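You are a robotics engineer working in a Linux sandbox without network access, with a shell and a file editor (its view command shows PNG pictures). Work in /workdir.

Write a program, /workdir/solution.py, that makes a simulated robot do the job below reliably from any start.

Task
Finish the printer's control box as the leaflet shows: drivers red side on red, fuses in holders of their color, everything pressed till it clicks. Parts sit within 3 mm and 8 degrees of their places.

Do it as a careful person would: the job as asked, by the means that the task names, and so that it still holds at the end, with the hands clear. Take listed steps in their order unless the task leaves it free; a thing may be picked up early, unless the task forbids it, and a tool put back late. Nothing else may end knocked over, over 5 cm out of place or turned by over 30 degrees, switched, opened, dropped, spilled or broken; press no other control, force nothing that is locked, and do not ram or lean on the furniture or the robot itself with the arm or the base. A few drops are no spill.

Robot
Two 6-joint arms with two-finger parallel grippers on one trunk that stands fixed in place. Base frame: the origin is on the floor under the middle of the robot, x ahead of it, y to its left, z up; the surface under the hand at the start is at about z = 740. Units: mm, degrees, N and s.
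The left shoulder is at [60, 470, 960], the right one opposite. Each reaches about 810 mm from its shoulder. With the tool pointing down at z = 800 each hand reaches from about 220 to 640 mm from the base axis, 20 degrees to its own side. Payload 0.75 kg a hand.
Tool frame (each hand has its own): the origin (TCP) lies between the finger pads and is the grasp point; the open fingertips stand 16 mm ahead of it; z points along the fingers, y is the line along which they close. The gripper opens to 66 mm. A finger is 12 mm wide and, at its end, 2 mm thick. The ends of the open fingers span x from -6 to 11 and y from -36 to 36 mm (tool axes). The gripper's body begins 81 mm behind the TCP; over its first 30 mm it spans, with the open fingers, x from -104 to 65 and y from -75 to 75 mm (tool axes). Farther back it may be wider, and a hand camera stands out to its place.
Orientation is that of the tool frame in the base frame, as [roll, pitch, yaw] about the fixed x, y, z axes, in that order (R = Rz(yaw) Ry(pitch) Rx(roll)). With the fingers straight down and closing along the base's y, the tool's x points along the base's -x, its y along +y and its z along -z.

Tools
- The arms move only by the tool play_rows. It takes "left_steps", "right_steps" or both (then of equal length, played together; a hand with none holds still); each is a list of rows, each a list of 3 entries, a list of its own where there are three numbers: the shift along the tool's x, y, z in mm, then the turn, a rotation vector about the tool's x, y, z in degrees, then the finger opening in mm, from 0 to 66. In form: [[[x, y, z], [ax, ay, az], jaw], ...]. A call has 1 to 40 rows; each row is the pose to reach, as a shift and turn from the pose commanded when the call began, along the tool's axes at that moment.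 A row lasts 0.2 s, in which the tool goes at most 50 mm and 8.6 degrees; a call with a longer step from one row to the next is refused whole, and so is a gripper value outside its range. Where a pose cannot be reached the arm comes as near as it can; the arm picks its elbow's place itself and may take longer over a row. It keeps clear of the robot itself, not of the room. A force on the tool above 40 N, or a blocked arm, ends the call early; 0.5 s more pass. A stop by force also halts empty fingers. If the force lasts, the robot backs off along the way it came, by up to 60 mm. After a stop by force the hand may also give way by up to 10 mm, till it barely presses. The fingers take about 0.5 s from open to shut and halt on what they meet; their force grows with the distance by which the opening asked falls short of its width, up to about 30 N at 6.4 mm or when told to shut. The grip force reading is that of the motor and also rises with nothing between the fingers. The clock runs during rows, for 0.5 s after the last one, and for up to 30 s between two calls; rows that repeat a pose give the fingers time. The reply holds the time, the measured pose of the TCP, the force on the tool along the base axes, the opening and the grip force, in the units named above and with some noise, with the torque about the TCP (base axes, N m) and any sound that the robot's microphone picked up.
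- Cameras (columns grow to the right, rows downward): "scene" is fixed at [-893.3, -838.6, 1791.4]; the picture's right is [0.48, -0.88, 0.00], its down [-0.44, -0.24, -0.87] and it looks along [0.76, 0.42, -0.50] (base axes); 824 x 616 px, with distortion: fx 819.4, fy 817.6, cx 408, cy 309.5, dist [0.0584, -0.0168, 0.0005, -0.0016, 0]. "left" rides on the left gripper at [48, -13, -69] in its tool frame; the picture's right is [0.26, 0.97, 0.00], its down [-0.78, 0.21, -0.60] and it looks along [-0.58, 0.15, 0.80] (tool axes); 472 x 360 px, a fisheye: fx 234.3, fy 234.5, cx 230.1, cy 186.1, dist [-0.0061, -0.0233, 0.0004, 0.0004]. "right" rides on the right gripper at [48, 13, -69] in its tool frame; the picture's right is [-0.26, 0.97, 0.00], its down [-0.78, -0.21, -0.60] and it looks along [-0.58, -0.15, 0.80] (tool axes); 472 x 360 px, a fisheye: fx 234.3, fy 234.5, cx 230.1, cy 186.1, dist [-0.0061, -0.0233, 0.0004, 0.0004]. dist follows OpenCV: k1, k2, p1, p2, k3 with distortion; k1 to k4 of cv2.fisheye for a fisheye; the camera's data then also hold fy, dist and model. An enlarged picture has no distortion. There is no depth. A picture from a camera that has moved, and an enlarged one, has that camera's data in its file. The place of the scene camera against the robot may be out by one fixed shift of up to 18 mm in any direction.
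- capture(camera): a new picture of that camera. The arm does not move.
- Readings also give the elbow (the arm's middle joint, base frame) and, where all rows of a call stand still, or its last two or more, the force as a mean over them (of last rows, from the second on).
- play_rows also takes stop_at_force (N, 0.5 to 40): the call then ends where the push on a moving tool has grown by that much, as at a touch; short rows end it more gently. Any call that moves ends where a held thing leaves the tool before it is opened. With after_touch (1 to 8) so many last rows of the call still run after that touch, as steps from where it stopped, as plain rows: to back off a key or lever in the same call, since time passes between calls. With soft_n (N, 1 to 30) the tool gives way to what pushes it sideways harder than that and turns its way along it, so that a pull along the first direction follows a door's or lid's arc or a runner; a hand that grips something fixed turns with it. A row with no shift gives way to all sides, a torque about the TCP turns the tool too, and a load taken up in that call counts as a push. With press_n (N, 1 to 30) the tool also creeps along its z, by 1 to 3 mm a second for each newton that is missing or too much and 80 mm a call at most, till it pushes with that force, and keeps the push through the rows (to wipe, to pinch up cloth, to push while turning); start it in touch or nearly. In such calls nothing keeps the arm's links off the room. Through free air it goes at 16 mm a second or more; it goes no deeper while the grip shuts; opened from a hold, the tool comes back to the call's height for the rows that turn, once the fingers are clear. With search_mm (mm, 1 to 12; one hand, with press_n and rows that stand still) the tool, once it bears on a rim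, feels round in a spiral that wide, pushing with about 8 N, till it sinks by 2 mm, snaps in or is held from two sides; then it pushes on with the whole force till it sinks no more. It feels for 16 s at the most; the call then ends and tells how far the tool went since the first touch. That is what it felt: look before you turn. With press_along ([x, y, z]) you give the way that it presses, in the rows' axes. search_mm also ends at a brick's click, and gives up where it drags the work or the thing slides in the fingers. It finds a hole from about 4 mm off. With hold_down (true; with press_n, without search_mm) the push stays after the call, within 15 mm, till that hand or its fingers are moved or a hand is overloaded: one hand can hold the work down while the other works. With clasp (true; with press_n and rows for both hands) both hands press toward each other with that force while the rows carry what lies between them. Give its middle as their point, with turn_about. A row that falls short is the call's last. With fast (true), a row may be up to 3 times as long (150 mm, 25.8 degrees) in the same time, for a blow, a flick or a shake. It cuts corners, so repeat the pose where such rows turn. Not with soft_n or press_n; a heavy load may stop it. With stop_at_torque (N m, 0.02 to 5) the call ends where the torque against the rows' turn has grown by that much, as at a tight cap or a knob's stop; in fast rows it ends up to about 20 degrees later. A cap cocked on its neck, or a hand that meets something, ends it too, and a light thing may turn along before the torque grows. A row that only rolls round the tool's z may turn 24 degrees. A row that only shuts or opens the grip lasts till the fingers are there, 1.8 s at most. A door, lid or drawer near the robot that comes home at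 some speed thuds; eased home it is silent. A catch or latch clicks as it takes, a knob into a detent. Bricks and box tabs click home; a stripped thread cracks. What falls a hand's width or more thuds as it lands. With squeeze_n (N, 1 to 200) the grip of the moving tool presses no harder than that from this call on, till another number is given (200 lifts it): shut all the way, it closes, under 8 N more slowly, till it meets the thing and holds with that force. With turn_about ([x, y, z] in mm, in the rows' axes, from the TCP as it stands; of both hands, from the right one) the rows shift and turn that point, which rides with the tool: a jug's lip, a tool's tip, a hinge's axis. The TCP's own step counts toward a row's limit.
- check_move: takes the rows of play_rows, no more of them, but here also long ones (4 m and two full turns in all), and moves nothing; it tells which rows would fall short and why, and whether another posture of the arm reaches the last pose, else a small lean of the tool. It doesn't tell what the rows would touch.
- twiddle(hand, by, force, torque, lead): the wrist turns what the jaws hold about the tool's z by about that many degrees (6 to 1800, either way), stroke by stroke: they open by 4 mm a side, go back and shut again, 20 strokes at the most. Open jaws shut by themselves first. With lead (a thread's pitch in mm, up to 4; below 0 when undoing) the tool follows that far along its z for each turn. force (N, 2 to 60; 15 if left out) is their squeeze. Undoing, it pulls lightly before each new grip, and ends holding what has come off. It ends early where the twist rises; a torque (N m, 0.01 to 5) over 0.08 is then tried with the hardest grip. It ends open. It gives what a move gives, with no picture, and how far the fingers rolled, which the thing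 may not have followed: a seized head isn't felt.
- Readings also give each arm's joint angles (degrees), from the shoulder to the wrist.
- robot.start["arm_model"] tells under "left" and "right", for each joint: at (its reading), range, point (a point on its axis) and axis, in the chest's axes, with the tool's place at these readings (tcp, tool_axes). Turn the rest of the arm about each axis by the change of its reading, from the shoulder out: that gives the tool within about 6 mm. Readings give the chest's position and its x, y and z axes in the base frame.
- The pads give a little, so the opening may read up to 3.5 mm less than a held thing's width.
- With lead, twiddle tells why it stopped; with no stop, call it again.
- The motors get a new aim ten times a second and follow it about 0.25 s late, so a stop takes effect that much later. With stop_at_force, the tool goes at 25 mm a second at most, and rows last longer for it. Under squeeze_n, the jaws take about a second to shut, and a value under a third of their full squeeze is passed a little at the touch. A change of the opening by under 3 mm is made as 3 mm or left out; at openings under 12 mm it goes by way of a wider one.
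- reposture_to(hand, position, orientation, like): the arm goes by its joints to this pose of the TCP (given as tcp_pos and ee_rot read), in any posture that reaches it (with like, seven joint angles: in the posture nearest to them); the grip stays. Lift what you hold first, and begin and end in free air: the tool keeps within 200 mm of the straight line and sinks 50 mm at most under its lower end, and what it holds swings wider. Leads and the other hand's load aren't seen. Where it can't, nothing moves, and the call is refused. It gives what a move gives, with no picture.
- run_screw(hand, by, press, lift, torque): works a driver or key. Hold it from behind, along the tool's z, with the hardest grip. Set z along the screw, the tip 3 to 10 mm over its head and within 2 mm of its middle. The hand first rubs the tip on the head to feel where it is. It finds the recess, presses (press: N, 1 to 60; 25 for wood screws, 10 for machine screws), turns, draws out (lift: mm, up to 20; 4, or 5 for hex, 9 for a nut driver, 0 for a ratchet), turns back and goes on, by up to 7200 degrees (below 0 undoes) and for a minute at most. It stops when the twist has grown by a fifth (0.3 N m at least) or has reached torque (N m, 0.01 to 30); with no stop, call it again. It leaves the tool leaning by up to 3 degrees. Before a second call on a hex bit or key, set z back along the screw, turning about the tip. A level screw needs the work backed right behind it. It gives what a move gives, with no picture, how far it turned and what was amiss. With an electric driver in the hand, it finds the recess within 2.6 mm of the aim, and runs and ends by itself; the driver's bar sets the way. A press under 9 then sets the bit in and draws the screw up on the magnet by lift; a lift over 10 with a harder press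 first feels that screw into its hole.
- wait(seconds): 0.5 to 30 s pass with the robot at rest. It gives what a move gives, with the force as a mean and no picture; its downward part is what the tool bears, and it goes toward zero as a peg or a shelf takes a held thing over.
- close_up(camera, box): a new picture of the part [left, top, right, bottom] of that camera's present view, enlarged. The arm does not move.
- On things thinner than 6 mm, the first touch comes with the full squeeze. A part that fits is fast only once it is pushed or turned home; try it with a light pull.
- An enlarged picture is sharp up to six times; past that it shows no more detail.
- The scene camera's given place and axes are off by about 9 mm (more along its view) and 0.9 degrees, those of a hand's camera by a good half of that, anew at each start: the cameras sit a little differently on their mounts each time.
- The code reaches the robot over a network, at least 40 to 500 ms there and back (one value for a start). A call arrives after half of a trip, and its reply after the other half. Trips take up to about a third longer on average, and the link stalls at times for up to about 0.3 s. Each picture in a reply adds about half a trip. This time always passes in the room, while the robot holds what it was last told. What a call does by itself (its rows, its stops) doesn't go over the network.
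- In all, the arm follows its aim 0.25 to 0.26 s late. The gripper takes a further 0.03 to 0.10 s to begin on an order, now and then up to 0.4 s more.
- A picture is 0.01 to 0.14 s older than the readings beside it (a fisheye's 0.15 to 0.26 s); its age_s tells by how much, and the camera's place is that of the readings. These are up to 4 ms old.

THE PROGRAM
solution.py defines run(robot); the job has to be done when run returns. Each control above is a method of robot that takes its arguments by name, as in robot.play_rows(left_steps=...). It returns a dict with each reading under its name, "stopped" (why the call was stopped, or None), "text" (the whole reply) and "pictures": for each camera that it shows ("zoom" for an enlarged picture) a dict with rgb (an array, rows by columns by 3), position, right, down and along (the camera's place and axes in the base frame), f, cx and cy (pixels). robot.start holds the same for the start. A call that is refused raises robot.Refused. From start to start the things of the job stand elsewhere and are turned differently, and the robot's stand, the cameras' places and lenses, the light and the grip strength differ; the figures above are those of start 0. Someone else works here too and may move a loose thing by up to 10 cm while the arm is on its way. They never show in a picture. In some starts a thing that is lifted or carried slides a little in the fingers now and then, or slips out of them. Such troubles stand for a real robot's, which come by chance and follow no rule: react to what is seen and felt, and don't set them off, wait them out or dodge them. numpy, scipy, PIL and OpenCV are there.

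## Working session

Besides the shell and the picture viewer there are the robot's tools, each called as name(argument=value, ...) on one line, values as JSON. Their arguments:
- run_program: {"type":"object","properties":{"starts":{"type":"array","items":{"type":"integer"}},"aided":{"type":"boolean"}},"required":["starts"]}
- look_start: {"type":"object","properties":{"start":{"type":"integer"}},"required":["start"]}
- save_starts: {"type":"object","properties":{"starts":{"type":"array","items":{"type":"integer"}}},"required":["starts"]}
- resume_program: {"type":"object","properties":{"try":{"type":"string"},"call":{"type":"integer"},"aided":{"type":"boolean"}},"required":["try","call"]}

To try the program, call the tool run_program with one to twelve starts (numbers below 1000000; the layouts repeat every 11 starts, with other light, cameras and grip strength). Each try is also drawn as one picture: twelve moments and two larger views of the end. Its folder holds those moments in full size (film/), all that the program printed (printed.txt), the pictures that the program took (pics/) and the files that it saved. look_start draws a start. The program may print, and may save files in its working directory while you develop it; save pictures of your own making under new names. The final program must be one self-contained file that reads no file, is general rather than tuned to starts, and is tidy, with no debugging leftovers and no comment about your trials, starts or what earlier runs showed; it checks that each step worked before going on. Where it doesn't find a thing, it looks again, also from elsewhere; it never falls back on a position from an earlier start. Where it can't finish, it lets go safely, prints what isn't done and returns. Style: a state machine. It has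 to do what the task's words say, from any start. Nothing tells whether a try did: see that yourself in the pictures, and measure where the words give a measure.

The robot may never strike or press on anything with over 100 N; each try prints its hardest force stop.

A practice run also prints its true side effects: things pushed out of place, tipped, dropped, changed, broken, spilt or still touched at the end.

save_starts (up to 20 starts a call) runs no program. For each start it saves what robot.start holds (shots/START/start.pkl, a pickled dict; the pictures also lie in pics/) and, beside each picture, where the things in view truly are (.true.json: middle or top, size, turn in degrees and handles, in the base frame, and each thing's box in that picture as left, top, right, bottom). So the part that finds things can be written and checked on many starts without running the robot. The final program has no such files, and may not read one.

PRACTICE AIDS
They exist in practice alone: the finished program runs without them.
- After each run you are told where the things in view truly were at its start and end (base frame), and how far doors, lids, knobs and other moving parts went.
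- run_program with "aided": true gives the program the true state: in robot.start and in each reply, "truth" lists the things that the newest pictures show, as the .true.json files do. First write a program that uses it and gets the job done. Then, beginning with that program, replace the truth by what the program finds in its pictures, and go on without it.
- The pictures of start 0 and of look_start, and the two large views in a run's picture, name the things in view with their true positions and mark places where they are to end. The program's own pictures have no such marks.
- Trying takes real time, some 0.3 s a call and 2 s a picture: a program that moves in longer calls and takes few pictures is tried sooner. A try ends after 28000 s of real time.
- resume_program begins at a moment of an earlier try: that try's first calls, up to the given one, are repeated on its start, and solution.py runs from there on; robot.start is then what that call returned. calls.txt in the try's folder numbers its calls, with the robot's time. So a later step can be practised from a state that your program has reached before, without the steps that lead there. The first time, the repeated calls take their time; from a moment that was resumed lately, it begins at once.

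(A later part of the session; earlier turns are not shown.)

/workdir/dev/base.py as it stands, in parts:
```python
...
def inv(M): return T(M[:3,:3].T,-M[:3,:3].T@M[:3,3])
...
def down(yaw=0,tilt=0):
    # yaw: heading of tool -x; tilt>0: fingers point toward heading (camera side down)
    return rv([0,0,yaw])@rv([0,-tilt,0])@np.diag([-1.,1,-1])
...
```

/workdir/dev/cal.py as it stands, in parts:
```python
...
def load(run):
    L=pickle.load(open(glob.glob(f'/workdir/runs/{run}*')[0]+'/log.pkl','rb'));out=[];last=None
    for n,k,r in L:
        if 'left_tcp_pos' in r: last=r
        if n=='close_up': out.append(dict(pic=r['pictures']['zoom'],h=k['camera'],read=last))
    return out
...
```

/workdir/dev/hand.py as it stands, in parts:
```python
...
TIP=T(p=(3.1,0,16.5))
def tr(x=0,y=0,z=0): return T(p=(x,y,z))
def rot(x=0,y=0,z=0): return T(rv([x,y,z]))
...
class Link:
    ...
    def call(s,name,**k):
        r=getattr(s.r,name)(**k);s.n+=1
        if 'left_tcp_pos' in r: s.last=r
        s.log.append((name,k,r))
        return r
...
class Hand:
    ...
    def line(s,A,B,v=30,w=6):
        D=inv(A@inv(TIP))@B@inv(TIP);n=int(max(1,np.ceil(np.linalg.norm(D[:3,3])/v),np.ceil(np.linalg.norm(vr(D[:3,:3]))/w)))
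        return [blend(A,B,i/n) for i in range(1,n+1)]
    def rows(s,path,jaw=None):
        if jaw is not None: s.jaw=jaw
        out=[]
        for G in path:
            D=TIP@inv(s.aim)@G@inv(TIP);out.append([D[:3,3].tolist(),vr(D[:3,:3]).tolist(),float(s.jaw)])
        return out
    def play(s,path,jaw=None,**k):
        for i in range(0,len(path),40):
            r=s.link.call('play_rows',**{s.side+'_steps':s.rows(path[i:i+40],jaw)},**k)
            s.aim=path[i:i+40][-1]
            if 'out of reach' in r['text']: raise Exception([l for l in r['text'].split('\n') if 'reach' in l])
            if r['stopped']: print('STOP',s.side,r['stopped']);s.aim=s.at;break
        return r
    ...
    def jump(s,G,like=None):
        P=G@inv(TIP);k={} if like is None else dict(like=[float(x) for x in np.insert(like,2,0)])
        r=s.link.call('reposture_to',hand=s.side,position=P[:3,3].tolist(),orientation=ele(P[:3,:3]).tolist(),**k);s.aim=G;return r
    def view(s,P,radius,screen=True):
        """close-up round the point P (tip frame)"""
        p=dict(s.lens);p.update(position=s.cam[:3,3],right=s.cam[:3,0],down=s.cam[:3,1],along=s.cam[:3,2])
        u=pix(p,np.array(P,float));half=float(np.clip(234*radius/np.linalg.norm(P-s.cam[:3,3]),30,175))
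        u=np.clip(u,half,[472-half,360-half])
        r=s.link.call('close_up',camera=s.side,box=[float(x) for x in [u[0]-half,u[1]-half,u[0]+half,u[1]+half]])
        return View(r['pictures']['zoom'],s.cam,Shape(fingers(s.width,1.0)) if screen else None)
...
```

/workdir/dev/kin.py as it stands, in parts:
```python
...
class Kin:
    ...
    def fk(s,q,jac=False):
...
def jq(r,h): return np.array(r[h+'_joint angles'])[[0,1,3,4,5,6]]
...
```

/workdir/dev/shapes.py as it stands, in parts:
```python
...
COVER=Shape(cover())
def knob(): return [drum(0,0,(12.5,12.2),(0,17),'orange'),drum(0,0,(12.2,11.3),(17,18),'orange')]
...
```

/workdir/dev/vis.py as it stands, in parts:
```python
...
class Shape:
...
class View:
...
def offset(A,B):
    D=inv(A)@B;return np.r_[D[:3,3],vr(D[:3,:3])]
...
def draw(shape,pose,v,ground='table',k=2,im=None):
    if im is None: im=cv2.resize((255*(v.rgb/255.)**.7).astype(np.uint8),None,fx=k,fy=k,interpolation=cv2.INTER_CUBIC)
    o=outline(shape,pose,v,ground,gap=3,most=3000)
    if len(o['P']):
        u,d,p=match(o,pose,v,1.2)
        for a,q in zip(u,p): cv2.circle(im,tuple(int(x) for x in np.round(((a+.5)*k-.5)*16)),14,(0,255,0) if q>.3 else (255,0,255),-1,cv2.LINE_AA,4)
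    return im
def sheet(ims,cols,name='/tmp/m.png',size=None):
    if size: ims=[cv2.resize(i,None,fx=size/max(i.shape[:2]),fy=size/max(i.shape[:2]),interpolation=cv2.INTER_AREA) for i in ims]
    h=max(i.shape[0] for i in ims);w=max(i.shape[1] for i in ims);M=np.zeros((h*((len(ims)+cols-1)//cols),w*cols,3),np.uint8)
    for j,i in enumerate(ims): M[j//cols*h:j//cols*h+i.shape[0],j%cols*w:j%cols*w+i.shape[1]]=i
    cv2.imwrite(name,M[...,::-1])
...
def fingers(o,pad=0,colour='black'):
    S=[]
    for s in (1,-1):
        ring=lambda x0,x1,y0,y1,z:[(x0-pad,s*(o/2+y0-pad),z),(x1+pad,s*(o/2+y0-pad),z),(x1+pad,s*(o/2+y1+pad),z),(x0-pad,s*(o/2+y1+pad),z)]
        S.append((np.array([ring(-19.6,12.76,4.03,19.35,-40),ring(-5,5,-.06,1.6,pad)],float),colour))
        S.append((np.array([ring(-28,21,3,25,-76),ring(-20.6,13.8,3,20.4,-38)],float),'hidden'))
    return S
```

```bash
mkdir -p /workdir/src; cd /workdir/src; cat > a_geometry.py <<'E'
"""Finishes the printer's control box: stepper drivers, fuses, cover and knob.

The arms reach straight down only near their shoulders, and the small parts lie on their sides.
So the box is slid to where one arm (the fitter) reaches all of it, and the other arm (the helper)
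picks each part up and hands it over upright. Every fine move is measured with the hand cameras,
by fitting a solid model to the picture. Lengths are in mm, angles in degrees, forces in N.
"""
import itertools

import cv2
import numpy as np
from scipy.spatial.transform import Rotation

# ---------------------------------------------------------------------------------------------
# Poses, as 4 x 4 matrices
# ---------------------------------------------------------------------------------------------


def shift(x=0.0, y=0.0, z=0.0):
    pose = np.eye(4)
    pose[:3, 3] = x, y, z
    return pose


def turn(x=0.0, y=0.0, z=0.0):
    """The pose turned by this rotation vector."""
    pose = np.eye(4)
    pose[:3, :3] = cv2.Rodrigues(np.radians(np.array([x, y, z], float)))[0]
    return pose


def inverse(pose):
    back = np.eye(4)
    back[:3, :3] = pose[:3, :3].T
    back[:3, 3] = -pose[:3, 3] @ pose[:3, :3]
    return back


def carry(pose, points):
    return np.asarray(points, float) @ pose[:3, :3].T + pose[:3, 3]


def placed(pose, position):
    """The same orientation at another position."""
    moved = pose.copy()
    moved[:3, 3] = position
    return moved


def gap(start, end):
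    """Shift and rotation vector from one pose to another, in the axes of the first."""
    step = inverse(start) @ end
    return np.r_[step[:3, 3], Rotation.from_matrix(step[:3, :3]).as_rotvec(degrees=True)]


def nudge(step):
    return shift(*step[:3]) @ turn(*step[3:])


def heading(vector):
    return np.degrees(np.arctan2(vector[1], vector[0]))


def wrap(angle):
    return (angle + 180) % 360 - 180


def length(vector):
    return np.linalg.norm(vector, axis=-1)


def pointing(yaw, tilt=0.0):
    """Hand orientation: fingers down, camera side away from `yaw`, tips leaning toward it."""
    return turn(z=yaw) @ turn(y=180 - tilt)


E
cat > /workdir/solution.py <<'E'
import sys; sys.path.insert(0,'/workdir/dev')
from hand import *
import re
def run(robot):
    k=Link(robot);R=k.R
    R.jump(T(down(0,0),(380,-150,980)))
    print(k.last['text'][:700])
    def chk(G):
        path=R.line(R.aim,T(G[:3,:3],(G[0,3],G[1,3],1000)),v=400,w=60)+[G]
        return robot.check_move(right_steps=R.rows(path))['text']
    for y in(-100,):
      for yaw in(0,90,180):
        for z in(750,800,850):
            lo,hi=120,420
            for i in range(7):
                m=(lo+hi)/2;t=chk(T(down(yaw-1,0),(m,y,z)))
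                if 'every row' in t: hi=m
                else: lo=m;why=t
            print(y,yaw,z,hi,why[:200])
    for x in(150,400):
        lo,hi=600,950
        for i in range(7):
            m=(lo+hi)/2;t=chk(T(down(0,0),(x,-150,m)))
            if 'every row' in t: hi=m
            else: lo=m;why=t
        print('z',x,hi,why[:200])
    A=R.aim
    r=robot.play_rows(right_steps=R.rows(R.line(A,T(down(0,0),(700,-150,980)))));print(r['text'][:900],r['stopped'])
    r=robot.play_rows(right_steps=[[[0,0,0],[0,0,0],66]]*3);print(r['text'][:300])
    r=robot.play_rows(right_steps=[[[40,0,0],[0,0,0],66]]*3);print(r['text'][:300])
    r=robot.play_rows(right_steps=[[[40,0,0],[0,0,0],66]]*3);print(r['text'][:300])
E
```

```text
(no output)
```

run_program(starts=[2], aided=true)

```text
start 2: the program ran to its end; ended at 12 s after 82 calls; force stops 0; side effects: none; picture: runs/026_start2/film.png
truly, at the start (base frame, mm): control box middle [547.0, 0.0, 784.0], turned -90.0 degrees; stepper driver middle [581.0, -128.0, 747.0], turned 20.0 degrees; stepper driver middle [310.0, 141.0, 747.0], turned -142.0 degrees; stepper driver middle [361.0, 56.0, 747.0], turned -167.0 degrees; stepper driver middle [622.0, 125.0, 747.0], turned 121.0 degrees; red fuse middle [613.0, 270.0, 743.0], turned -52.0 degrees; yellow fuse middle [478.0, 201.0, 743.0], turned 172.0 degrees; box cover middle [546.0, -393.0, 768.0], turned -96.0 degrees; menu knob middle [345.0, 0.0, 749.0], turned 99.0 degrees; fuse rack middle [647.0, 205.0, 746.0], turned -90.0 degrees
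truly, at the end (base frame, mm): control box middle [547.0, 0.0, 784.0], turned -90.0 degrees; stepper driver middle [581.0, -128.0, 747.0], turned 20.0 degrees; stepper driver middle [310.0, 141.0, 747.0], turned -142.0 degrees; stepper driver middle [361.0, 56.0, 747.0], turned -167.0 degrees; stepper driver middle [622.0, 125.0, 747.0], turned 121.0 degrees; red fuse middle [613.0, 270.0, 743.0], turned -52.0 degrees; yellow fuse middle [478.0, 201.0, 743.0], turned 172.0 degrees; box cover middle [546.0, -393.0, 768.0], turned -96.0 degrees; menu knob middle [345.0, 0.0, 749.0], turned 99.0 degrees; leaflet middle [798.0, -100.0, 873.0], turned -96.0 degrees; fuse rack middle [647.0, 205.0, 746.0], turned -90.0 degrees
mm and 0.0 degrees; no clear posture reaches the last pose from here; it does with the tool turned by [0.0,
-100 180 850 122.34375 right hand would fall short: row 4 (row 4: the arm would meet the robot's body; short by 6.0 mm and 0.0 degrees; no clear posture reaches the last pose from here; it does with the tool turned by [0.0,
z 150 835.15625 right hand would fall short: row 2 (row 2: the arm would meet the robot's body; short by 5.0 mm and 0.0 degrees; no clear posture reaches the last pose from here)
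z 400 602.734375 right hand would fall short: row 2 (row 2: the arm would meet the robot's body; short by 5.0 mm and 0.0 degrees; no clear posture reaches the last pose from here)
time_s: 8.5
left_tcp_pos: [334.8, 250.9, 1042.6]
left_ee_rot: [179.2, -0.9, 179.8]
left_wrist_force: [-0.7, 0.1, -0.3]
left_torque: [0.0, 0.04, -0.04]
left_grip_width: 66.0
left_gripper_force: 0.1
left_joint angles: [38.6, -0.7, 0.0, 94.2, -0.1, 87.7, 38.4]
left_elbow: [104.1, 435.1, 1261.0]
right_tcp_pos: [514.6, -148.2, 985.2]
right_ee_rot: [-179.1, -1.4, 179.9]
right_wrist_force: [-2.8, -2.8, -0.5]
right_torque: [0.01, 0.02, -0.05]
right_grip_width: 66.0
right_gripper_force: 0.2
right_joint angles: [35.2, 55.9, 0.0, 13.6, 0.1, 112.3, 35.4]
right_elbow: [289.9, -307.0, 1079.0]
right hand out of reach, approached as far as the arm can: row 5 (row 5: the arm is stretched; short by 12.0 mm and 0.0 degrees)
right joints allow a turn about the tool's z of: [140.0, -210.0]
chest position: [0.1, -0.0, 960.2]
chest axes: [[1.0, 0.0, 0.0], [0.0, 1.0, 0.0], [0.0, 0.0, 1.0]]
head pan, tilt: [-1.6 None
time_s: 9.7
left_tcp_pos: [334.8, 250.9, 1042.6]
left_ee_rot: [179.2, -0.9, 179.8]
left_wrist_force: [-0.2, 0.0, -0.1]
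left_mean force: [0.03, 0.23, 0.08]
left_torque: [-0.01, 0.02, -0.06]
left_grip_width: 66.0
left_gripper_force: 0.0
left_joint angles: [38.6, -0.6, 0.0, 94.2, -0.1, 87.7, 38.4]
left
time_s: 11.3
left_tcp_pos: [334.8, 250.8, 1042.6]
left_ee_rot: [179.2, -0.9, 179.8]
left_wrist_force: [-0.4, 1.3, 0.4]
left_mean force: [-0.28, 0.46, -0.29]
left_torque: [-0.03, 0.03, -0.05]
left_grip_width: 66.0
left_gripper_force: 0.0
left_joint angles: [38.7, -0.6, 0.0, 94.2, -0.1, 87.7, 38.4]
le
time_s: 12.4
left_tcp_pos: [334.8, 250.8, 1042.6]
left_ee_rot: [179.2, -0.9, 179.8]
left_wrist_force: [0.0, 0.5, 0.6]
left_mean force: [-0.07, 0.17, -0.05]
left_torque: [0.0, 0.04, -0.06]
left_grip_width: 66.0
left_gripper_force: 0.1
left_joint angles: [38.7, -0.6, 0.0, 94.2, -0.1, 87.7, 38.4]
left_
```

```bash
cd /workdir; cut -c1-150 runs/026_start2/printed.txt | sed -n 10,34p; python3 - <<'E'
import json
for n in range(11):
    th={}
    for c in('scene','left','right'):
        for t in json.load(open(f'shots/{n}/pics/000_{c}.true.json'))['things']: th[(t['name'],tuple(t['centre']))]=t
    print(n,' '.join('%s(%d,%d|%d)'%(t['name'].replace('stepper ','')[:3],*t['centre'][:2],t['yaw']) for t in th.values()))
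E
```

```text
left_joint angles: [38.6, -0.7, 0.0, 94.2, 0.0, 87.7, 38.4]
left_elbow: [104.1, 435.1, 1261.0]
right_tcp_pos: [383.9, -148.9, 982.4]
right_ee_rot: [-178.5, -1.4, 179.7]
right_wrist_force: [5.9, 6.8, 1.2]
right_torque: [-0.09, -0.04, -0.1]
right_grip_width: 66.0
right_gripper_force: 0.1
right_joint angles: [44.8, 21.5, 0.0, 75.3, 0.0, 85.3, 45.0]
right_elbow: [176.9, -353.9, 1217.2]
chest position: [0.1, -0.0, 960.2]
chest axes: [[1.0, 0.0, 0.0], [0.0, 1.0, 0.0], [0.0, 0.0, 1.0]]
head pan, tilt: [
-100 0 750 206.71875 right hand would fall short: row 2 (row 2: the arm would meet the robot's body; short by 14.0 mm and 0.0 degrees; another posture
-100 0 800 192.65625 right hand would fall short: row 2 (row 2: the arm would meet the robot's body; short by 5.0 mm and 0.0 degrees; no clear posture
-100 0 850 122.34375 right hand would fall short: row 2 (row 2: the arm would meet the robot's body; short by 5.0 mm and 0.0 degrees; no clear posture
-100 90 750 241.875 right hand would fall short: row 3 (row 3: the arm would meet the robot's body; short by 16.0 mm and 0.0 degrees; another posture 
-100 90 800 227.8125 right hand would fall short: row 3 (row 3: the arm would meet the robot's body; short by 5.0 mm and 0.0 degrees; no clear posture
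-100 90 850 122.34375 right hand would fall short: row 3 (row 3: the arm would meet the robot's body; short by 5.0 mm and 0.0 degrees; no clear postur
-100 180 750 209.0625 right hand would fall short: row 4 (row 4: the arm would meet the robot's body; short by 17.0 mm and 0.0 degrees; no clear postu
-100 180 800 195.0 right hand would fall short: row 4 (row 4: the arm would meet the robot's body; short by 6.0 mm and 0.0 degrees; no clear posture r
-100 180 850 122.34375 right hand would fall short: row 4 (row 4: the arm would meet the robot's body; short by 6.0 mm and 0.0 degrees; no clear postu
z 150 835.15625 right hand would fall short: row 2 (row 2: the arm would meet the robot's body; short by 5.0 mm and 0.0 degrees; no clear posture reac
z 400 602.734375 right hand would fall short: row 2 (row 2: the arm would meet the robot's body; short by 5.0 mm and 0.0 degrees; no clear posture rea
time_s: 8.5
0 con(620,-102|90) dri(300,68|-118) dri(480,91|145) dri(496,-108|156) dri(422,-118|-45) red(593,170|-141) yel(495,133|-180) box(550,-367|28) men(428,-229|-43)
1 con(394,-30|90) dri(464,196|-76) dri(473,131|112) dri(674,122|80) dri(533,-23|-67) red(533,-72|-3) yel(295,82|-165) box(557,-237|-174) men(536,97|33) fus(647,205|-90)
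2 con(547,0|-90) dri(581,-128|20) dri(310,141|-142) dri(361,56|-167) dri(622,125|121) red(613,270|-52) yel(478,201|172) box(546,-393|-96) men(345,0|99) fus(647,205|-90)
3 con(531,-99|75) dri(401,172|-53) dri(379,-76|-139) dri(336,53|111) dri(417,50|153) red(580,-232|111) yel(421,105|110) box(530,-371|-25) men(371,-156|95) fus(647,105|-90) lea(803,27|-90)
4 con(555,-6|-7) dri(585,391|8) dri(470,272|56) dri(392,126|-59) dri(453,120|126) red(492,318|-119) yel(581,220|45) box(553,-211|-102) men(408,-92|123) fus(647,255|-90)
5 con(477,75|-99) dri(628,420|148) dri(588,377|83) dri(388,380|-20) dri(612,127|103) red(631,56|109) yel(617,258|-94) box(525,-169|-77) men(280,-40|-115) fus(647,305|-90)
6 con(391,-71|-35) dri(512,93|105) dri(464,201|63) dri(551,108|-177) dri(554,177|-151) red(562,30|-40) yel(465,77|-103) box(647,-108|99) men(448,-246|59) fus(647,205|-90)
7 con(596,125|160) dri(524,-8|-109) dri(401,171|-122) dri(524,338|165) dri(627,328|-164) red(670,422|114) yel(564,290|-96) box(599,-141|4) men(472,-72|0) fus(697,305|-90)
8 con(538,22|7) dri(444,215|54) dri(531,205|87) dri(344,87|-130) dri(544,155|-30) red(637,197|-52) yel(493,140|21) box(510,-222|-103) men(326,-43|-67)
9 con(568,-65|-53) dri(554,107|-141) dri(312,98|-93) dri(538,211|18) dri(615,234|-65) red(426,42|123) yel(479,143|-136) box(581,-317|-106) men(403,-240|122)
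10 con(631,-68|17) dri(329,-42|-98) dri(325,-95|-15) dri(483,88|104) dri(533,131|84) red(510,172|-149) yel(419,162|-81) box(540,-425|-154) men(496,-257|-147)
```

```bash
cd /workdir; python3 - <<'E'
import cv2,numpy as np
ims=[cv2.imread(f'shots/{n}/pics/000_{c}.png') for n,c in[(3,'left'),(3,'right'),(5,'left'),(10,'right')]]
cv2.imwrite('/tmp/m.png',np.vstack([np.hstack(ims[:2]),np.hstack(ims[2:])]))
E
```

```text
(no output)
```

View /tmp/m.png

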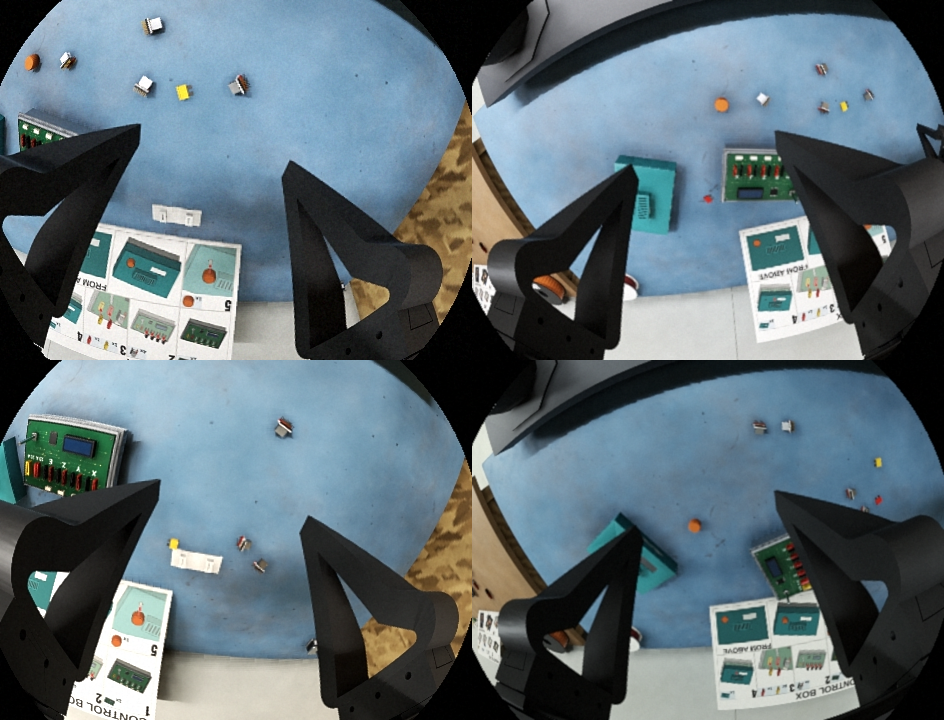

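```bash
cd /workdir
cat > dev/arm2.py <<'E'
import sys; sys.path.insert(0,'/workdir/src')
from a_geometry import *
TABLE=740.;TIP=shift(3.1,0,16.5)
LOW=np.array([-170,-100,8,-170,-100,-170.]);HIGH=np.array([170,66,172,170,122,170.])
class Arm:
    def __init__(s,side): s.shoulder=np.array([60,470 if side=='left' else -470,960.]);s.sg=np.array([-1,1,1,-1,1,-1]) if side=='left' else np.ones(6)
    def pose(s,q):
        return shift(*s.shoulder)@turn(z=q[0])@turn(y=q[1])@shift(60,0,300)@turn(y=q[2]-90)@shift(300)@turn(x=q[3])@turn(y=q[4])@turn(x=q[5])@shift(199.8)@turn(y=90)@TIP
    def wrist(s,P): return carry(P,(-3.1,0,-216.3))
    def reach(s,w):
        d=w-s.shoulder;D=min(length(d),605.);U=305.94
        up=np.degrees(np.arcsin(d[2]/length(d))+np.arccos((U*U+D*D-9e4)/(2*U*D)))
        return np.array([heading(d),78.69-up,191.31-np.degrees(np.arccos((U*U+9e4-D*D)/(600*U)))])
    def joints(s,P,near=None):
        q=s.reach(s.wrist(P));R=(inverse(turn(z=q[0])@turn(y=q[1]+q[2]-90))@P@turn(y=-90))
        a=np.degrees([np.arctan2(R[1,0],-R[2,0]),np.arccos(np.clip(R[0,0],-1,1)),np.arctan2(R[0,1],R[0,2])])
        c=[np.r_[q,a],np.r_[q,wrap(a[0]+180),-a[1],wrap(a[2]+180)]]
        return min(c,key=lambda c:abs(c[3]) if near is None else np.abs(c-near).sum())
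    def ok(s,P):
        q=s.joints(P);return length(s.wrist(P)-s.shoulder)<590 and (q>LOW).all() and (q<HIGH).all()
    def swing(s,a,b):
        wa,wb=s.wrist(s.pose(a)),s.wrist(s.pose(b));n=1
        while True:
            P=[s.pose(np.r_[s.reach(wa+(wb-wa)*t),(a+(b-a)*t)[3:]]) for t in np.linspace(0,1,n+1)]
            d=np.array([gap(x,y) for x,y in zip(P,P[1:])]);k=max(length(d[:,:3]).max()/42,length(d[:,3:]).max()/8)
            if k<=1: return P[1:]
            n=int(np.ceil(n*k))
E
cat > solution.py <<'E'
import sys; sys.path.insert(0,'/workdir/dev')
from hand import *
import arm2,json,os,glob
from a_geometry import pointing,shift,turn,heading
def run(robot):
    k=Link(robot);n=int(os.getcwd().split('start')[-1]);rng=np.random.default_rng(n)
    th={}
    for c in('scene','left','right'):
        for t in json.load(open(f'/workdir/shots/{n%11}/pics/000_{c}.true.json'))['things']: th[(t['name'],tuple(t['centre']))]=t
    th=list(th.values());D=[];A={h:arm2.Arm(h.side) for h in(k.L,k.R)}
    def go(h,G):
        a=A[h];h.play(a.swing(a.joints(h.aim,h.q*a.sg),a.joints(G)))
    def rec(h,kind,pic,**e): D.append(dict(side=h.side,kind=kind,pic=pic,at=h.at,q=h.q,cam=h.cam,width=h.width,force=h.force,torque=k.last[h.side+'_torque'],aim=h.aim,**e))
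    def zoom(h,kind,P,rad,**e):
        v=h.view(carry(inv(h.at),P),rad);rec(h,kind,k.log[-1][2]['pictures']['zoom'],**e)
    def aimed(h,P,dist,yaw,tilt):
        G=pointing(yaw,tilt);ray=np.array([-.3,-np.sign(h.cam[1,3])*.05,.95]);G[:3,3]=P-G[:3,:3]@(h.cam[:3,3]+ray*dist);return G
    park={h:shift(300,s*420,1020)@pointing(0) for h,s in((k.L,1),(k.R,-1))}
    go(k.R,park[k.R])
    for h,s in((k.L,1),(k.R,-1)):
        for x,y,tl in((300,330,0),(520,330,15),(480,60,15),(290,60,0)):
            go(h,shift(x,s*y,990)@pointing(0,tl));rec(h,'fish',k.call('capture',camera=h.side)['pictures'][h.side])
        big=[t for t in th if t['name'] in('control box','box cover')];got=0
        for i in range(3000):
            t=big[got%3==2];P=np.array(t['centre'],float)
            G=aimed(h,P,rng.uniform(200,420),heading(P-A[h].shoulder)+rng.uniform(-110,110),rng.uniform(-15,50))
            if i%200==199: got+=1
            if not A[h].ok(G) or G[2,3]<900 or s*G[1,3]<-220 or G[0,3]<230 or G[0,3]>680 or abs(A[h].joints(G)[4])<15: continue
            go(h,G);zoom(h,'big',P,135,thing=t);got+=1
            if got>=12: break
        for t in th:
            if t['name'].split()[-1] not in('driver','fuse','knob'): continue
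            P=np.array(t['centre'],float)
            if np.linalg.norm(P-A[h].shoulder)>np.linalg.norm(P-A[k.R if h is k.L else k.L].shoulder): continue
            for tl in range(0,50,5):
                G=aimed(h,P,260,heading(P-A[h].shoulder),tl)
                if A[h].ok(G) and G[2,3]>890: go(h,G);zoom(h,'part',P,60,thing=t);break
        go(h,park[h])
    pickle.dump(dict(D=D,things=th,lens={h.side:h.lens for h in A}),open(f'/workdir/data/{n}.pkl','wb'))
E
mkdir -p data; cd dev; python3 -c "
import arm2,pickle
from kin import *
s=pickle.load(open('../shots/1/start.pkl','rb'))
for h in('left','right'):
    a=arm2.Arm(h);P=pose(s,h)@arm2.TIP;q=jq(s,h)*a.sg;print(q,a.joints(P),offset(P,a.pose(q)))
    q=np.array([10,20,70,40,-50,100.]);print(a.joints(a.pose(q)),offset(a.pose(q),Kin(s,h).fk(q*a.sg)@arm2.TIP))
"
```

```text
Traceback (most recent call last):
  File "<string>", line 6, in <module>
    a=arm2.Arm(h);P=pose(s,h)@arm2.TIP;q=jq(s,h)*a.sg;print(q,a.joints(P),offset(P,a.pose(q)))
                                                                          ^^^^^^
NameError: name 'offset' is not defined
```

run_program(starts=[11,13,16,18], aided=true)

```text
start 11: the program crashed; ended at 0 s after 1 calls; force stops 0; side effects: none; picture: runs/027_start11/film.png
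truly, at the start (base frame, mm): control box middle [620.0, -102.0, 784.0], turned 90.0 degrees; stepper driver middle [300.0, 68.0, 747.0], turned -118.0 degrees; stepper driver middle [480.0, 91.0, 747.0], turned 145.0 degrees; stepper driver middle [496.0, -108.0, 747.0], turned 156.0 degrees; stepper driver middle [422.0, -118.0, 747.0], turned -45.0 degrees; red fuse middle [593.0, 170.0, 743.0], turned -141.0 degrees; yellow fuse middle [495.0, 133.0, 743.0], turned -180.0 degrees; box cover middle [550.0, -367.0, 768.0], turned 28.0 degrees; menu knob middle [428.0, -229.0, 749.0], turned -43.0 degrees; fuse rack middle [647.0, 105.0, 746.0], turned -90.0 degrees
truly, at the end (base frame, mm): control box middle [620.0, -102.0, 784.0], turned 90.0 degrees; stepper driver middle [300.0, 68.0, 747.0], turned -118.0 degrees; stepper driver middle [480.0, 91.0, 747.0], turned 145.0 degrees; stepper driver middle [496.0, -108.0, 747.0], turned 156.0 degrees; stepper driver middle [422.0, -118.0, 747.0], turned -45.0 degrees; red fuse middle [593.0, 170.0, 743.0], turned -141.0 degrees; yellow fuse middle [495.0, 133.0, 743.0], turned -180.0 degrees; box cover middle [550.0, -367.0, 768.0], turned 28.0 degrees; menu knob middle [428.0, -229.0, 749.0], turned -43.0 degrees; fuse rack middle [647.0, 105.0, 746.0], turned -90.0 degrees
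left fingers [-2.5  -2.45  5.77] 0.78
right fingers [ 1.91  2.76 -1.  ] 0.73
Traceback (most recent call last):
  File "solution.py", line 19, in run
    go(k.R,park[k.R])
    ~~^^^^^^^^^^^^^^^
  File "solution.py", line 12, in go
    a=A[h];h.play(a.swing(a.joints(h.aim,h.q*a.sg),a.joints(G)))
           ~~~~~~^^^^^^^^^^^^^^^^^^^^^^^^^^^^^^^^^^^^^^^^^^^^^^^
  File "/workdir/dev/hand.py", line 49, in play
    r=s.link.call('play_rows',**{s.side+'_steps':s.rows(path[i:i+40],jaw)},**k)
  File "/workdir/dev/hand.py", line 13, in call
    r=getattr(s.r,name)(**k);s.n+=1
Refused: 66.1 is not a number from 0 to 66

start 13: the program ran to its end; ended at 102 s after 79 calls; force stops 0; side effects: none; picture: runs/027_start13/film.png
truly, at the start (base frame, mm): control box middle [547.0, 0.0, 784.0], turned -90.0 degrees; stepper driver middle [581.0, -128.0, 747.0], turned 20.0 degrees; stepper driver middle [310.0, 141.0, 747.0], turned -142.0 degrees; stepper driver middle [361.0, 56.0, 747.0], turned -167.0 degrees; stepper driver middle [622.0, 125.0, 747.0], turned 121.0 degrees; red fuse middle [613.0, 270.0, 743.0], turned -52.0 degrees; yellow fuse middle [478.0, 201.0, 743.0], turned 172.0 degrees; box cover middle [546.0, -393.0, 768.0], turned -96.0 degrees; menu knob middle [345.0, 0.0, 749.0], turned 99.0 degrees; fuse rack middle [647.0, 205.0, 746.0], turned -90.0 degrees
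truly, at the end (base frame, mm): control box middle [547.0, 0.0, 784.0], turned -90.0 degrees; stepper driver middle [581.0, -128.0, 747.0], turned 20.0 degrees; stepper driver middle [310.0, 141.0, 747.0], turned -142.0 degrees; stepper driver middle [361.0, 56.0, 747.0], turned -167.0 degrees; stepper driver middle [622.0, 125.0, 747.0], turned 121.0 degrees; red fuse middle [613.0, 270.0, 743.0], turned -52.0 degrees; yellow fuse middle [478.0, 201.0, 743.0], turned 172.0 degrees; box cover middle [546.0, -393.0, 768.0], turned -96.0 degrees; menu knob middle [345.0, 0.0, 749.0], turned 99.0 degrees
left fingers [ 5.7   1.24 -8.  ] 0.76
right fingers [7.54 5.75 2.68] 0.4

start 16: the program ran to its end; ended at 145 s after 79 calls; force stops 0; side effects: none; picture: runs/027_start16/film.png
truly, at the start (base frame, mm): control box middle [477.0, 75.0, 784.0], turned -99.0 degrees; stepper driver middle [628.0, 420.0, 747.0], turned 148.0 degrees; stepper driver middle [587.0, 378.0, 747.0], turned 83.0 degrees; stepper driver middle [388.0, 380.0, 747.0], turned -20.0 degrees; stepper driver middle [612.0, 127.0, 747.0], turned 103.0 degrees; red fuse middle [631.0, 56.0, 743.0], turned 109.0 degrees; yellow fuse middle [616.0, 258.0, 743.0], turned -94.0 degrees; box cover middle [525.0, -168.0, 768.0], turned -77.0 degrees; menu knob middle [280.0, -39.0, 749.0], turned -115.0 degrees
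truly, at the end (base frame, mm): control box middle [477.0, 75.0, 784.0], turned -99.0 degrees; stepper driver middle [628.0, 420.0, 747.0], turned 148.0 degrees; stepper driver middle [587.0, 378.0, 747.0], turned 83.0 degrees; stepper driver middle [388.0, 380.0, 747.0], turned -20.0 degrees; stepper driver middle [612.0, 127.0, 747.0], turned 103.0 degrees; red fuse middle [631.0, 56.0, 743.0], turned 109.0 degrees; yellow fuse middle [616.0, 258.0, 743.0], turned -94.0 degrees; box cover middle [525.0, -168.0, 768.0], turned -77.0 degrees; menu knob middle [280.0, -39.0, 749.0], turned -115.0 degrees
left fingers [ 1.5  -2.02 -0.5 ] 0.68
right fingers [-1.34 -1.72  5.45] 0.71

start 18: the program ran to its end; ended at 88 s after 81 calls; force stops 0; side effects: none; picture: runs/027_start18/film.png
truly, at the start (base frame, mm): control box middle [596.0, 125.0, 784.0], turned 160.0 degrees; stepper driver middle [524.0, -7.0, 747.0], turned -109.0 degrees; stepper driver middle [401.0, 171.0, 747.0], turned -122.0 degrees; stepper driver middle [524.0, 338.0, 747.0], turned 165.0 degrees; stepper driver middle [627.0, 328.0, 747.0], turned -164.0 degrees; red fuse middle [670.0, 422.0, 743.0], turned 114.0 degrees; yellow fuse middle [564.0, 290.0, 743.0], turned -96.0 degrees; box cover middle [599.0, -141.0, 768.0], turned 4.0 degrees; menu knob middle [472.0, -71.0, 749.0], turned 0.0 degrees
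truly, at the end (base frame, mm): control box middle [596.0, 125.0, 784.0], turned 160.0 degrees; stepper driver middle [524.0, -7.0, 747.0], turned -109.0 degrees; stepper driver middle [401.0, 171.0, 747.0], turned -122.0 degrees; stepper driver middle [524.0, 338.0, 747.0], turned 165.0 degrees; stepper driver middle [627.0, 328.0, 747.0], turned -164.0 degrees; yellow fuse middle [564.0, 290.0, 743.0], turned -96.0 degrees; box cover middle [599.0, -141.0, 768.0], turned 4.0 degrees; menu knob middle [472.0, -71.0, 749.0], turned 0.0 degrees
left fingers [-1.06  3.77 -4.09] 0.73
right fingers [11.75  3.58 -5.29] 0.7
```

```bash
ls -la /workdir/data
```

```text
total 74452
drwxr-xr-x  2 agent agent     4096 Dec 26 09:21 .
drwxr-xr-x 10 agent agent     4096 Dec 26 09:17 ..
-rw-r--r--  1 agent agent 25186066 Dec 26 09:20 13.pkl
-rw-r--r--  1 agent agent 25186023 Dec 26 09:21 16.pkl
-rw-r--r--  1 agent agent 25855298 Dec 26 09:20 18.pkl
```

```bash
cd /workdir/dev; cat > c1.py <<'E'
from hand import *
import arm2,sys
for n in map(int,sys.argv[1:]):
    d=pickle.load(open(f'../data/{n}.pkl','rb'));out=[];ims=[]
    for e in d['D']:
        if e['kind']!='big': continue
        t=e['thing'];sh=BOARD if t['name']=='control box' else COVER
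        W=tr(*t['centre'][:2],740)@rot(z=t['yaw']);v=View(e['pic'],e['cam'],Shape(fingers(66,1.5)))
        X0=inv(e['at'])@W;C=e['cam']
        c=[fit(sh,C@rot(a,b)@inv(C)@X0,[v],(14,9),most=150,rounds=2,spread=(30,30,30,5,5,5)) for a in np.arange(-6,7,2) for b in np.arange(-6,7,2)]
        c.sort(key=lambda f:-f[1]);X,sc,sd=max((fit(sh,f[0],[v],(8,5,3,2,1.2,1.2),most=500) for f in c[:5]),key=lambda f:f[1])
        a=arm2.Arm(e['side']);q=a.joints(e['at'],e['q']*a.sg);qt=a.joints(W@inv(X),q)
        print(n,e['side'][0],t['name'][:3],'%.2f'%sc,q.round(0),'dq',(qt-q).round(1),'dp',((W@inv(X))[:3,3]-e['at'][:3,3]).round(0),vr((W@inv(X))[:3,:3]@e['at'][:3,:3].T).round(1))
        out.append(dict(side=e['side'],q=q,X=X,W=W,sc=sc,sd=sd,at=e['at'],name=t['name'],aim=e['aim']));ims.append(draw(sh,X,v,k=1))
    pickle.dump(out,open(f'../data/{n}_big.pkl','wb'));sheet(ims,6,size=300)
E
time python3 c1.py 13 16 18
```

```text
13 l con 0.58 [ -9.  28.  70. -38.  79.  88.] dq [-1.7 -0.3  0.1  4.2 -0.6 -1.4] dp [-3. -2. -6.] [ 4.  -0.6 -0.8]
13 l con 0.65 [-49.  25.  90.  14.  36. -25.] dq [-1.5  0.1 -0.6  2.4  0.1  0.7] dp [-4. -9.  5.] [ 1.3 -2.2 -3. ]
13 l con 0.58 [-42.  11.  85.  -3.  63.   8.] dq [-2.   1.1 -2.7  3.8  1.4 -1.3] dp [ 2. -8.  6.] [ 2.4 -2.4 -1.1]
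13 l con 0.64 [-49.  21.  74.   6.  66. -16.] dq [-1.3  0.9 -2.4  2.3  1.1  0.6] dp [ 1. -7.  6.] [ 1.4 -2.1 -1.8]
13 l box 0.66 [-52.  50.  49. -23.  39.  32.] dq [-1.7 -0.6  1.   4.7 -1.  -1.8] dp [-9. -4. -1.] [ 2.  -2.9 -0.9]
13 l con 0.67 [-38.  45.  38.  -7.  86.  30.] dq [-1.9  1.  -1.7  3.7 -0.1 -0.9] dp [ 0. -8. -2.] [ 2.3 -2.7 -0.6]
13 l con 0.63 [-37.  22.  66.  -8.  76.  25.] dq [-2.1  0.8 -1.8  4.1  0.5 -1.1] dp [ 1. -6.  2.] [ 2.7 -2.6 -0.8]
13 l con 0.69 [-40.  44.  42.  -5.  80.  18.] dq [-1.7  0.9 -1.7  3.5  0.3 -0.7] dp [ 0. -6.  0.] [ 2.2 -2.6 -0.8]
13 l con 0.65 [-39.  27.  76.  -9.  56.  22.] dq [-2.   0.6 -1.8  4.2  0.9 -1.5] dp [-1. -7.  3.] [ 2.7 -2.3 -1.6]
13 l con 0.52 [-72.  16. 107.  57.  45. -94.] dq [-0.1 -1.1 -2.6 -4.4 -0.9  7.5] dp [ -5. -15.  17.] [-0.3  1.  -3.9]
13 r con 0.63 [ 58.  29.  60. -13.  77.  44.] dq [-0.2  2.1 -1.9  0.3 -0.6 -1.9] dp [ 6.  8. -8.] [-0.2 -0.2  1.7]
13 r con 0.71 [ 25.  17.  81.  22.  66. -55.] dq [ 2.3  0.9  0.5 -1.9 -2.4  0.3] dp [ -3.  13. -11.] [-1.4 -1.5  1.5]
13 r box 0.84 [  9.  28.  76.   0.  81. -13.] dq [ 1.   0.9  1.2 -0.4 -2.8 -1.9] dp [  2.   7. -14.] [-0.1 -0.8  3. ]
13 r con 0.64 [ 59.  13.  84. -16.  62.  39.] dq [-0.5  2.2 -1.4 -0.  -1.4 -2.7] dp [10.  8. -8.] [-0.5 -0.8  2.3]
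13 r con 0.70 [ 23.  12. 101.  38.  48. -70.] dq [ 2.3  1.2 -0.5 -2.1 -2.1  0.6] dp [-1. 12. -8.] [-1.7 -1.6  1.5]
13 r box 0.71 [ 48.   4. 104. -30.  72.  94.] dq [-1.3  0.7  1.  -1.  -3.4 -2.9] dp [11. -2. -8.] [-0.4 -0.3  3.3]
13 r con 0.61 [ 61.  28.  67. -20.  70.  55.] dq [-0.8  1.8 -1.4 -0.2 -1.3 -2.5] dp [11.  5. -7.] [-0.4 -0.8  2. ]
13 r con 0.64 [ 61.  -3. 119. -35.  33.  54.] dq [ 0.   3.3 -3.6  0.7  0.2 -2.9] dp [ 8. 16. -2.] [-1.1 -0.5  1.8]
13 r box 0.85 [   0.   28.   70.    5.   83. -101.] dq [ 1.1 -0.6  3.8 -1.2 -3.3 -0.9] dp [ -5.   4. -15.] [-1.3 -0.2  2. ]
13 r con 0.69 [49. 23. 60. -3. 83. 11.] dq [-0.3  2.9 -3.  -0.2  0.5 -2.6] dp [10.  6. -9.] [-1.  -0.2  2.2]
13 r con 0.66 [ 64.  -1. 113. -33.  41.  55.] dq [-0.8  2.7 -2.4  0.5 -1.3 -3.2] dp [10. 12. -4.] [-0.7 -0.7  2.2]
13 r box 0.75 [-39. -16. 131.  41.  65. -97.] dq [ 3.4  0.2  1.4 -1.1 -3.2 -0. ] dp [  2.  10. -11.] [-2.1  0.4  2. ]
16 l con 0.57 [-12.  40.  45. -30.  99.  96.] dq [-0.2  2.8 -5.   0.2  3.3 -0.1] dp [ 2. -0. -0.] [ 0.5  0.6 -1.7]
16 l con 0.60 [-47.  24.  77.   3.  68. -17.] dq [ 0.2  1.4 -2.5 -0.1  2.4  1. ] dp [ 3. -1.  1.] [ 1.   0.8 -0.7]
16 l box 0.77 [-34.  38.  49. -26.  75.  56.] dq [-0.3  0.1 -0.4  0.5  0.9  0.4] dp [-3.  0. -1.] [ 0.8 -0.1 -1. ]
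16 l con 0.63 [-24.  12.  82. -18.  76.  62.] dq [-0.5  0.9 -2.   1.   2.2  0.3] dp [-0. -1.  3.] [ 1.3  0.4 -1.4]
16 l con 0.60 [-34.  27.  54.  -6.  95.  52.] dq [ 0.   3.5 -6.3  0.6  4.7  0.4] dp [ 5. -0.  2.] [ 1.5  1.1 -0.8]
16 l box 0.78 [-48.  45.  44.  -9.  66.  22.] dq [-0.   0.9 -1.7  0.2  1.5  0.5] dp [-0. -0. -1.] [ 0.7  0.1 -0.8]
16 l con 0.63 [-46.   9.  86.   1.  72.  -5.] dq [ 0.5  1.6 -3.1 -0.4  3.1  1.5] dp [4. 0. 3.] [ 1.2  1.2 -0.9]
16 l con 0.57 [-14.  22.  94. -42.  64.  98.] dq [-0.2  0.9 -2.2  1.2  2.1 -0.1] dp [ 1. -1.  2.] [ 0.5  0.3 -1.9]
16 l box 0.69 [-61.  19.  95.  20.  29. -29.] dq [-0.3  0.3 -0.9  0.1  1.3  0.9] dp [-0. -1.  1.] [ 1.1 -0.3 -0.6]
16 l con 0.57 [-76.  37.  55.  33.  92. -96.] dq [ 0.  -0.1 -0.2  0.5  0.5  0.8] dp [2. 2. 3.] [ 0.6 -0.3 -0.4]
16 l con 0.57 [ -82.   19.  100.   49.   66. -107.] dq [ 0.3 -0.3 -0.1  0.4  0.1  1.5] dp [3. 0. 4.] [ 0.7 -0.4 -0.9]
16 l box 0.70 [-65.  19.  95.  28.  32. -41.] dq [-0.2  0.2 -0.8 -0.2  0.9  1.2] dp [-1. -2.  2.] [ 0.7 -0.4 -0.7]
16 r con 0.68 [56. 22. 92. -8. 33. 14.] dq [ 1.1 -0.  -0.4 -3.2 -0.  -0.4] dp [-2.  5.  4.] [-1.4 -2.8  2.8]
16 r con 0.65 [ 65.  -2. 111. -20.  38.  34.] dq [ 1.7  0.   0.1 -4.1 -0.3  0.5] dp [-3.  5.  3.] [-1.3 -3.3  2.7]
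16 r box 0.80 [ 25.  26.  81.  11.  65. -49.] dq [ 0.6 -1.2  2.4 -1.5 -3.1 -2.6] dp [-0. -1. -2.] [-0.9 -2.9  3. ]
16 r con 0.72 [ 41.  40.  40.  13.  88. -44.] dq [ 1.1  0.4 -1.  -2.5 -0.5 -0.9] dp [2. 4. 1.] [-1.2 -2.7  1.4]
16 r con 0.71 [ 44.  42.  46.  11.  77. -37.] dq [ 1.2 -0.3  0.5 -3.  -1.4 -0.9] dp [ 1.  3. -1.] [-1.4 -3.2  1.7]
16 r box 0.80 [38.  9. 95. -4. 61. 18.] dq [ 1.2 -0.5  0.8 -3.  -1.2 -1. ] dp [1. 1. 2.] [-1.9 -2.6  3. ]
16 r con 0.68 [ 35.  12. 114.  65.  29. -89.] dq [ 1.3 -0.8  1.1 -2.2 -2.6 -1.2] dp [-4. -1. -2.] [-2.3 -3.3  1.5]
16 r con 0.62 [ 65.  16.  85. -17.  56.  37.] dq [ 0.9  0.8 -2.6 -2.   1.8 -1.9] dp [2. 6. 9.] [-1.6 -2.3  2.4]
16 r box 0.79 [ 37.  10. 103.  -5.  49.  17.] dq [ 1.2 -0.6  0.8 -2.9 -1.2 -0.9] dp [-0.  2.  2.] [-1.8 -2.5  3.3]
16 r con 0.66 [ 38.  45.  52.  25.  69. -62.] dq [ 0.9 -0.4  0.9 -2.  -1.8 -1.5] dp [ 0.  2. -3.] [-0.9 -2.8  1.7]
16 r con 0.67 [57. 26. 73. -6. 59. 15.] dq [ 1.4  0.6 -1.6 -3.2  0.8 -0.5] dp [-0.  6.  4.] [-1.8 -2.9  2.3]
16 r box 0.79 [ 27.  20.  73.   4.  81. -35.] dq [ 0.5 -0.1  0.1 -1.6 -0.9 -2.2] dp [ 4. -1.  0.] [-1.2 -1.8  2.7]
18 l con 0.68 [-39.  22.  68.   6.  75. -24.] dq [-1.6  1.8 -3.1  3.9  3.1  1.5] dp [ 2. -1.  2.] [ 4.5 -1.3 -2.6]
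18 l con 0.67 [-43.  22.  76.  12.  66. -37.] dq [-1.5  2.  -3.8  3.4  3.9  2.2] dp [ 3. -3.  4.] [ 4.7 -1.  -3.1]
18 l box 0.72 [-53.  33.  68.   9.  47. -16.] dq [-1.2  0.9 -2.1  3.5  2.8  2.1] dp [-2. -1.  1.] [ 4.3 -2.6 -3.1]
18 l con 0.66 [-44.  24.  65.  10.  79. -37.] dq [-1.7  2.1 -3.6  4.   3.2  1.6] dp [ 2. -3.  3.] [ 4.4 -1.6 -2.5]
18 l con 0.59 [-61.  38.  52.  31.  87. -84.] dq [-0.8  2.1 -4.5  2.6  3.   3.6] dp [ 3. -3.  9.] [ 3.1 -1.4 -2.1]
18 l box 0.72 [-47.  29.  82.  -6.  31.   9.] dq [-1.5  0.8 -1.8  4.3  2.7  1.4] dp [-6. -5. -2.] [ 4.4 -2.5 -4.3]
18 l con 0.68 [-45.  -5. 114.  18.  42. -32.] dq [-1.6  1.5 -2.5  3.1  2.8  2.3] dp [ 3. -5.  4.] [ 4.6 -1.6 -3.6]
18 l con 0.70 [-22.  34.  60. -14.  74.  48.] dq [-1.6  0.9 -1.7  4.7  2.   0.7] dp [-2.  1. -3.] [ 4.8 -1.  -3. ]
18 l box 0.72 [-52.  38.  57.   5.  54. -10.] dq [-1.1  1.1 -2.3  3.3  2.8  2.6] dp [-1. -0.  0.] [ 4.3 -2.5 -3.2]
18 l con 0.67 [-23.  40.  49. -12.  82.  50.] dq [-2.   0.6 -1.1  5.   1.3  0.6] dp [-3. -1. -4.] [ 4.9 -1.4 -2.7]
18 l con 0.58 [-57.  38.  57.  30.  81. -82.] dq [-0.8  1.8 -3.9  2.5  2.8  3.4] dp [ 3. -4.  8.] [ 3.3 -1.3 -2.4]
18 l box 0.71 [-56.  35.  68.  15.  46. -26.] dq [-1.2  1.  -2.2  3.1  2.5  2.8] dp [-1. -3.  2.] [ 4.  -2.8 -3.4]
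18 r con 0.62 [50. 23. 88. -3. 30.  5.] dq [ 1.   1.  -1.7 -3.2  3.5 -4.3] dp [-4. -0. -6.] [-6.  -2.5  5.2]
18 r con 0.61 [ 64.  23. 102. -68.  25.  88.] dq [ 0.6  0.2 -0.2 -2.9  0.5 -5.5] dp [-1.  4.  3.] [-4.9 -4.6  5.4]
18 r box 0.74 [35. 39. 57. -4. 74. 24.] dq [ 1.4  1.3 -1.9 -4.6  2.2 -2.7] dp [ 2. -3. -1.] [-5.2 -1.5  4.2]
18 r con 0.52 [ 63.  44.  41. -21.  72.  44.] dq [ 0.3  1.2 -2.  -3.4  2.8 -4.8] dp [ 7. -8.  1.] [-5.4 -2.9  3.1]
18 r con 0.56 [ 69.  42.  52. -30.  67.  59.] dq [-0.7  1.9 -3.2 -2.8  2.5 -5.6] dp [17. -6.  3.] [-5.  -3.2  2.7]
18 r box 0.68 [ 44.  14.  94. -16.  52.  39.] dq [ 2.5  1.9 -2.4 -5.3  3.  -2.2] dp [1. 6. 1.] [-6.4 -2.3  5.2]
18 r con 0.58 [49. 29. 56. -0. 70.  1.] dq [ 1.2  1.1 -0.7 -5.8  1.9 -2. ] dp [ 4. -8. -8.] [-6.1 -3.4  2.5]
18 r con 0.60 [ 30.  36.  70.  40.  49. -66.] dq [ 1.8  0.6 -2.  -6.6  2.7 -1.2] dp [-9.  3. -7.] [-5.7 -3.1  6. ]
18 r box 0.71 [ 49.  13.  88. -19.  62.  52.] dq [ 1.1  1.5 -1.6 -3.5  1.9 -4.6] dp [ 4.  0. -1.] [-5.5 -1.7  5.4]
18 r con 0.58 [ 56.  31.  61. -12.  61.  25.] dq [ 0.8  0.7 -0.7 -4.5  2.3 -3.2] dp [ 4. -8. -2.] [-5.6 -3.4  3.2]
18 r con 0.61 [ 61.  23.  92. -36.  32.  53.] dq [ 0.8  0.9 -1.1 -3.   1.7 -5.3] dp [ 2.  2. -0.] [-5.5 -4.1  5. ]
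18 r con 0.61 [ 64.  26.  88. -42.  36.  63.] dq [ 0.8  0.6 -0.5 -3.3  0.9 -5.1] dp [1. 3. 1.] [-5.2 -4.4  5.2]
real	0m59.899s
user	1m18.692s
sys	0m0.239s
```

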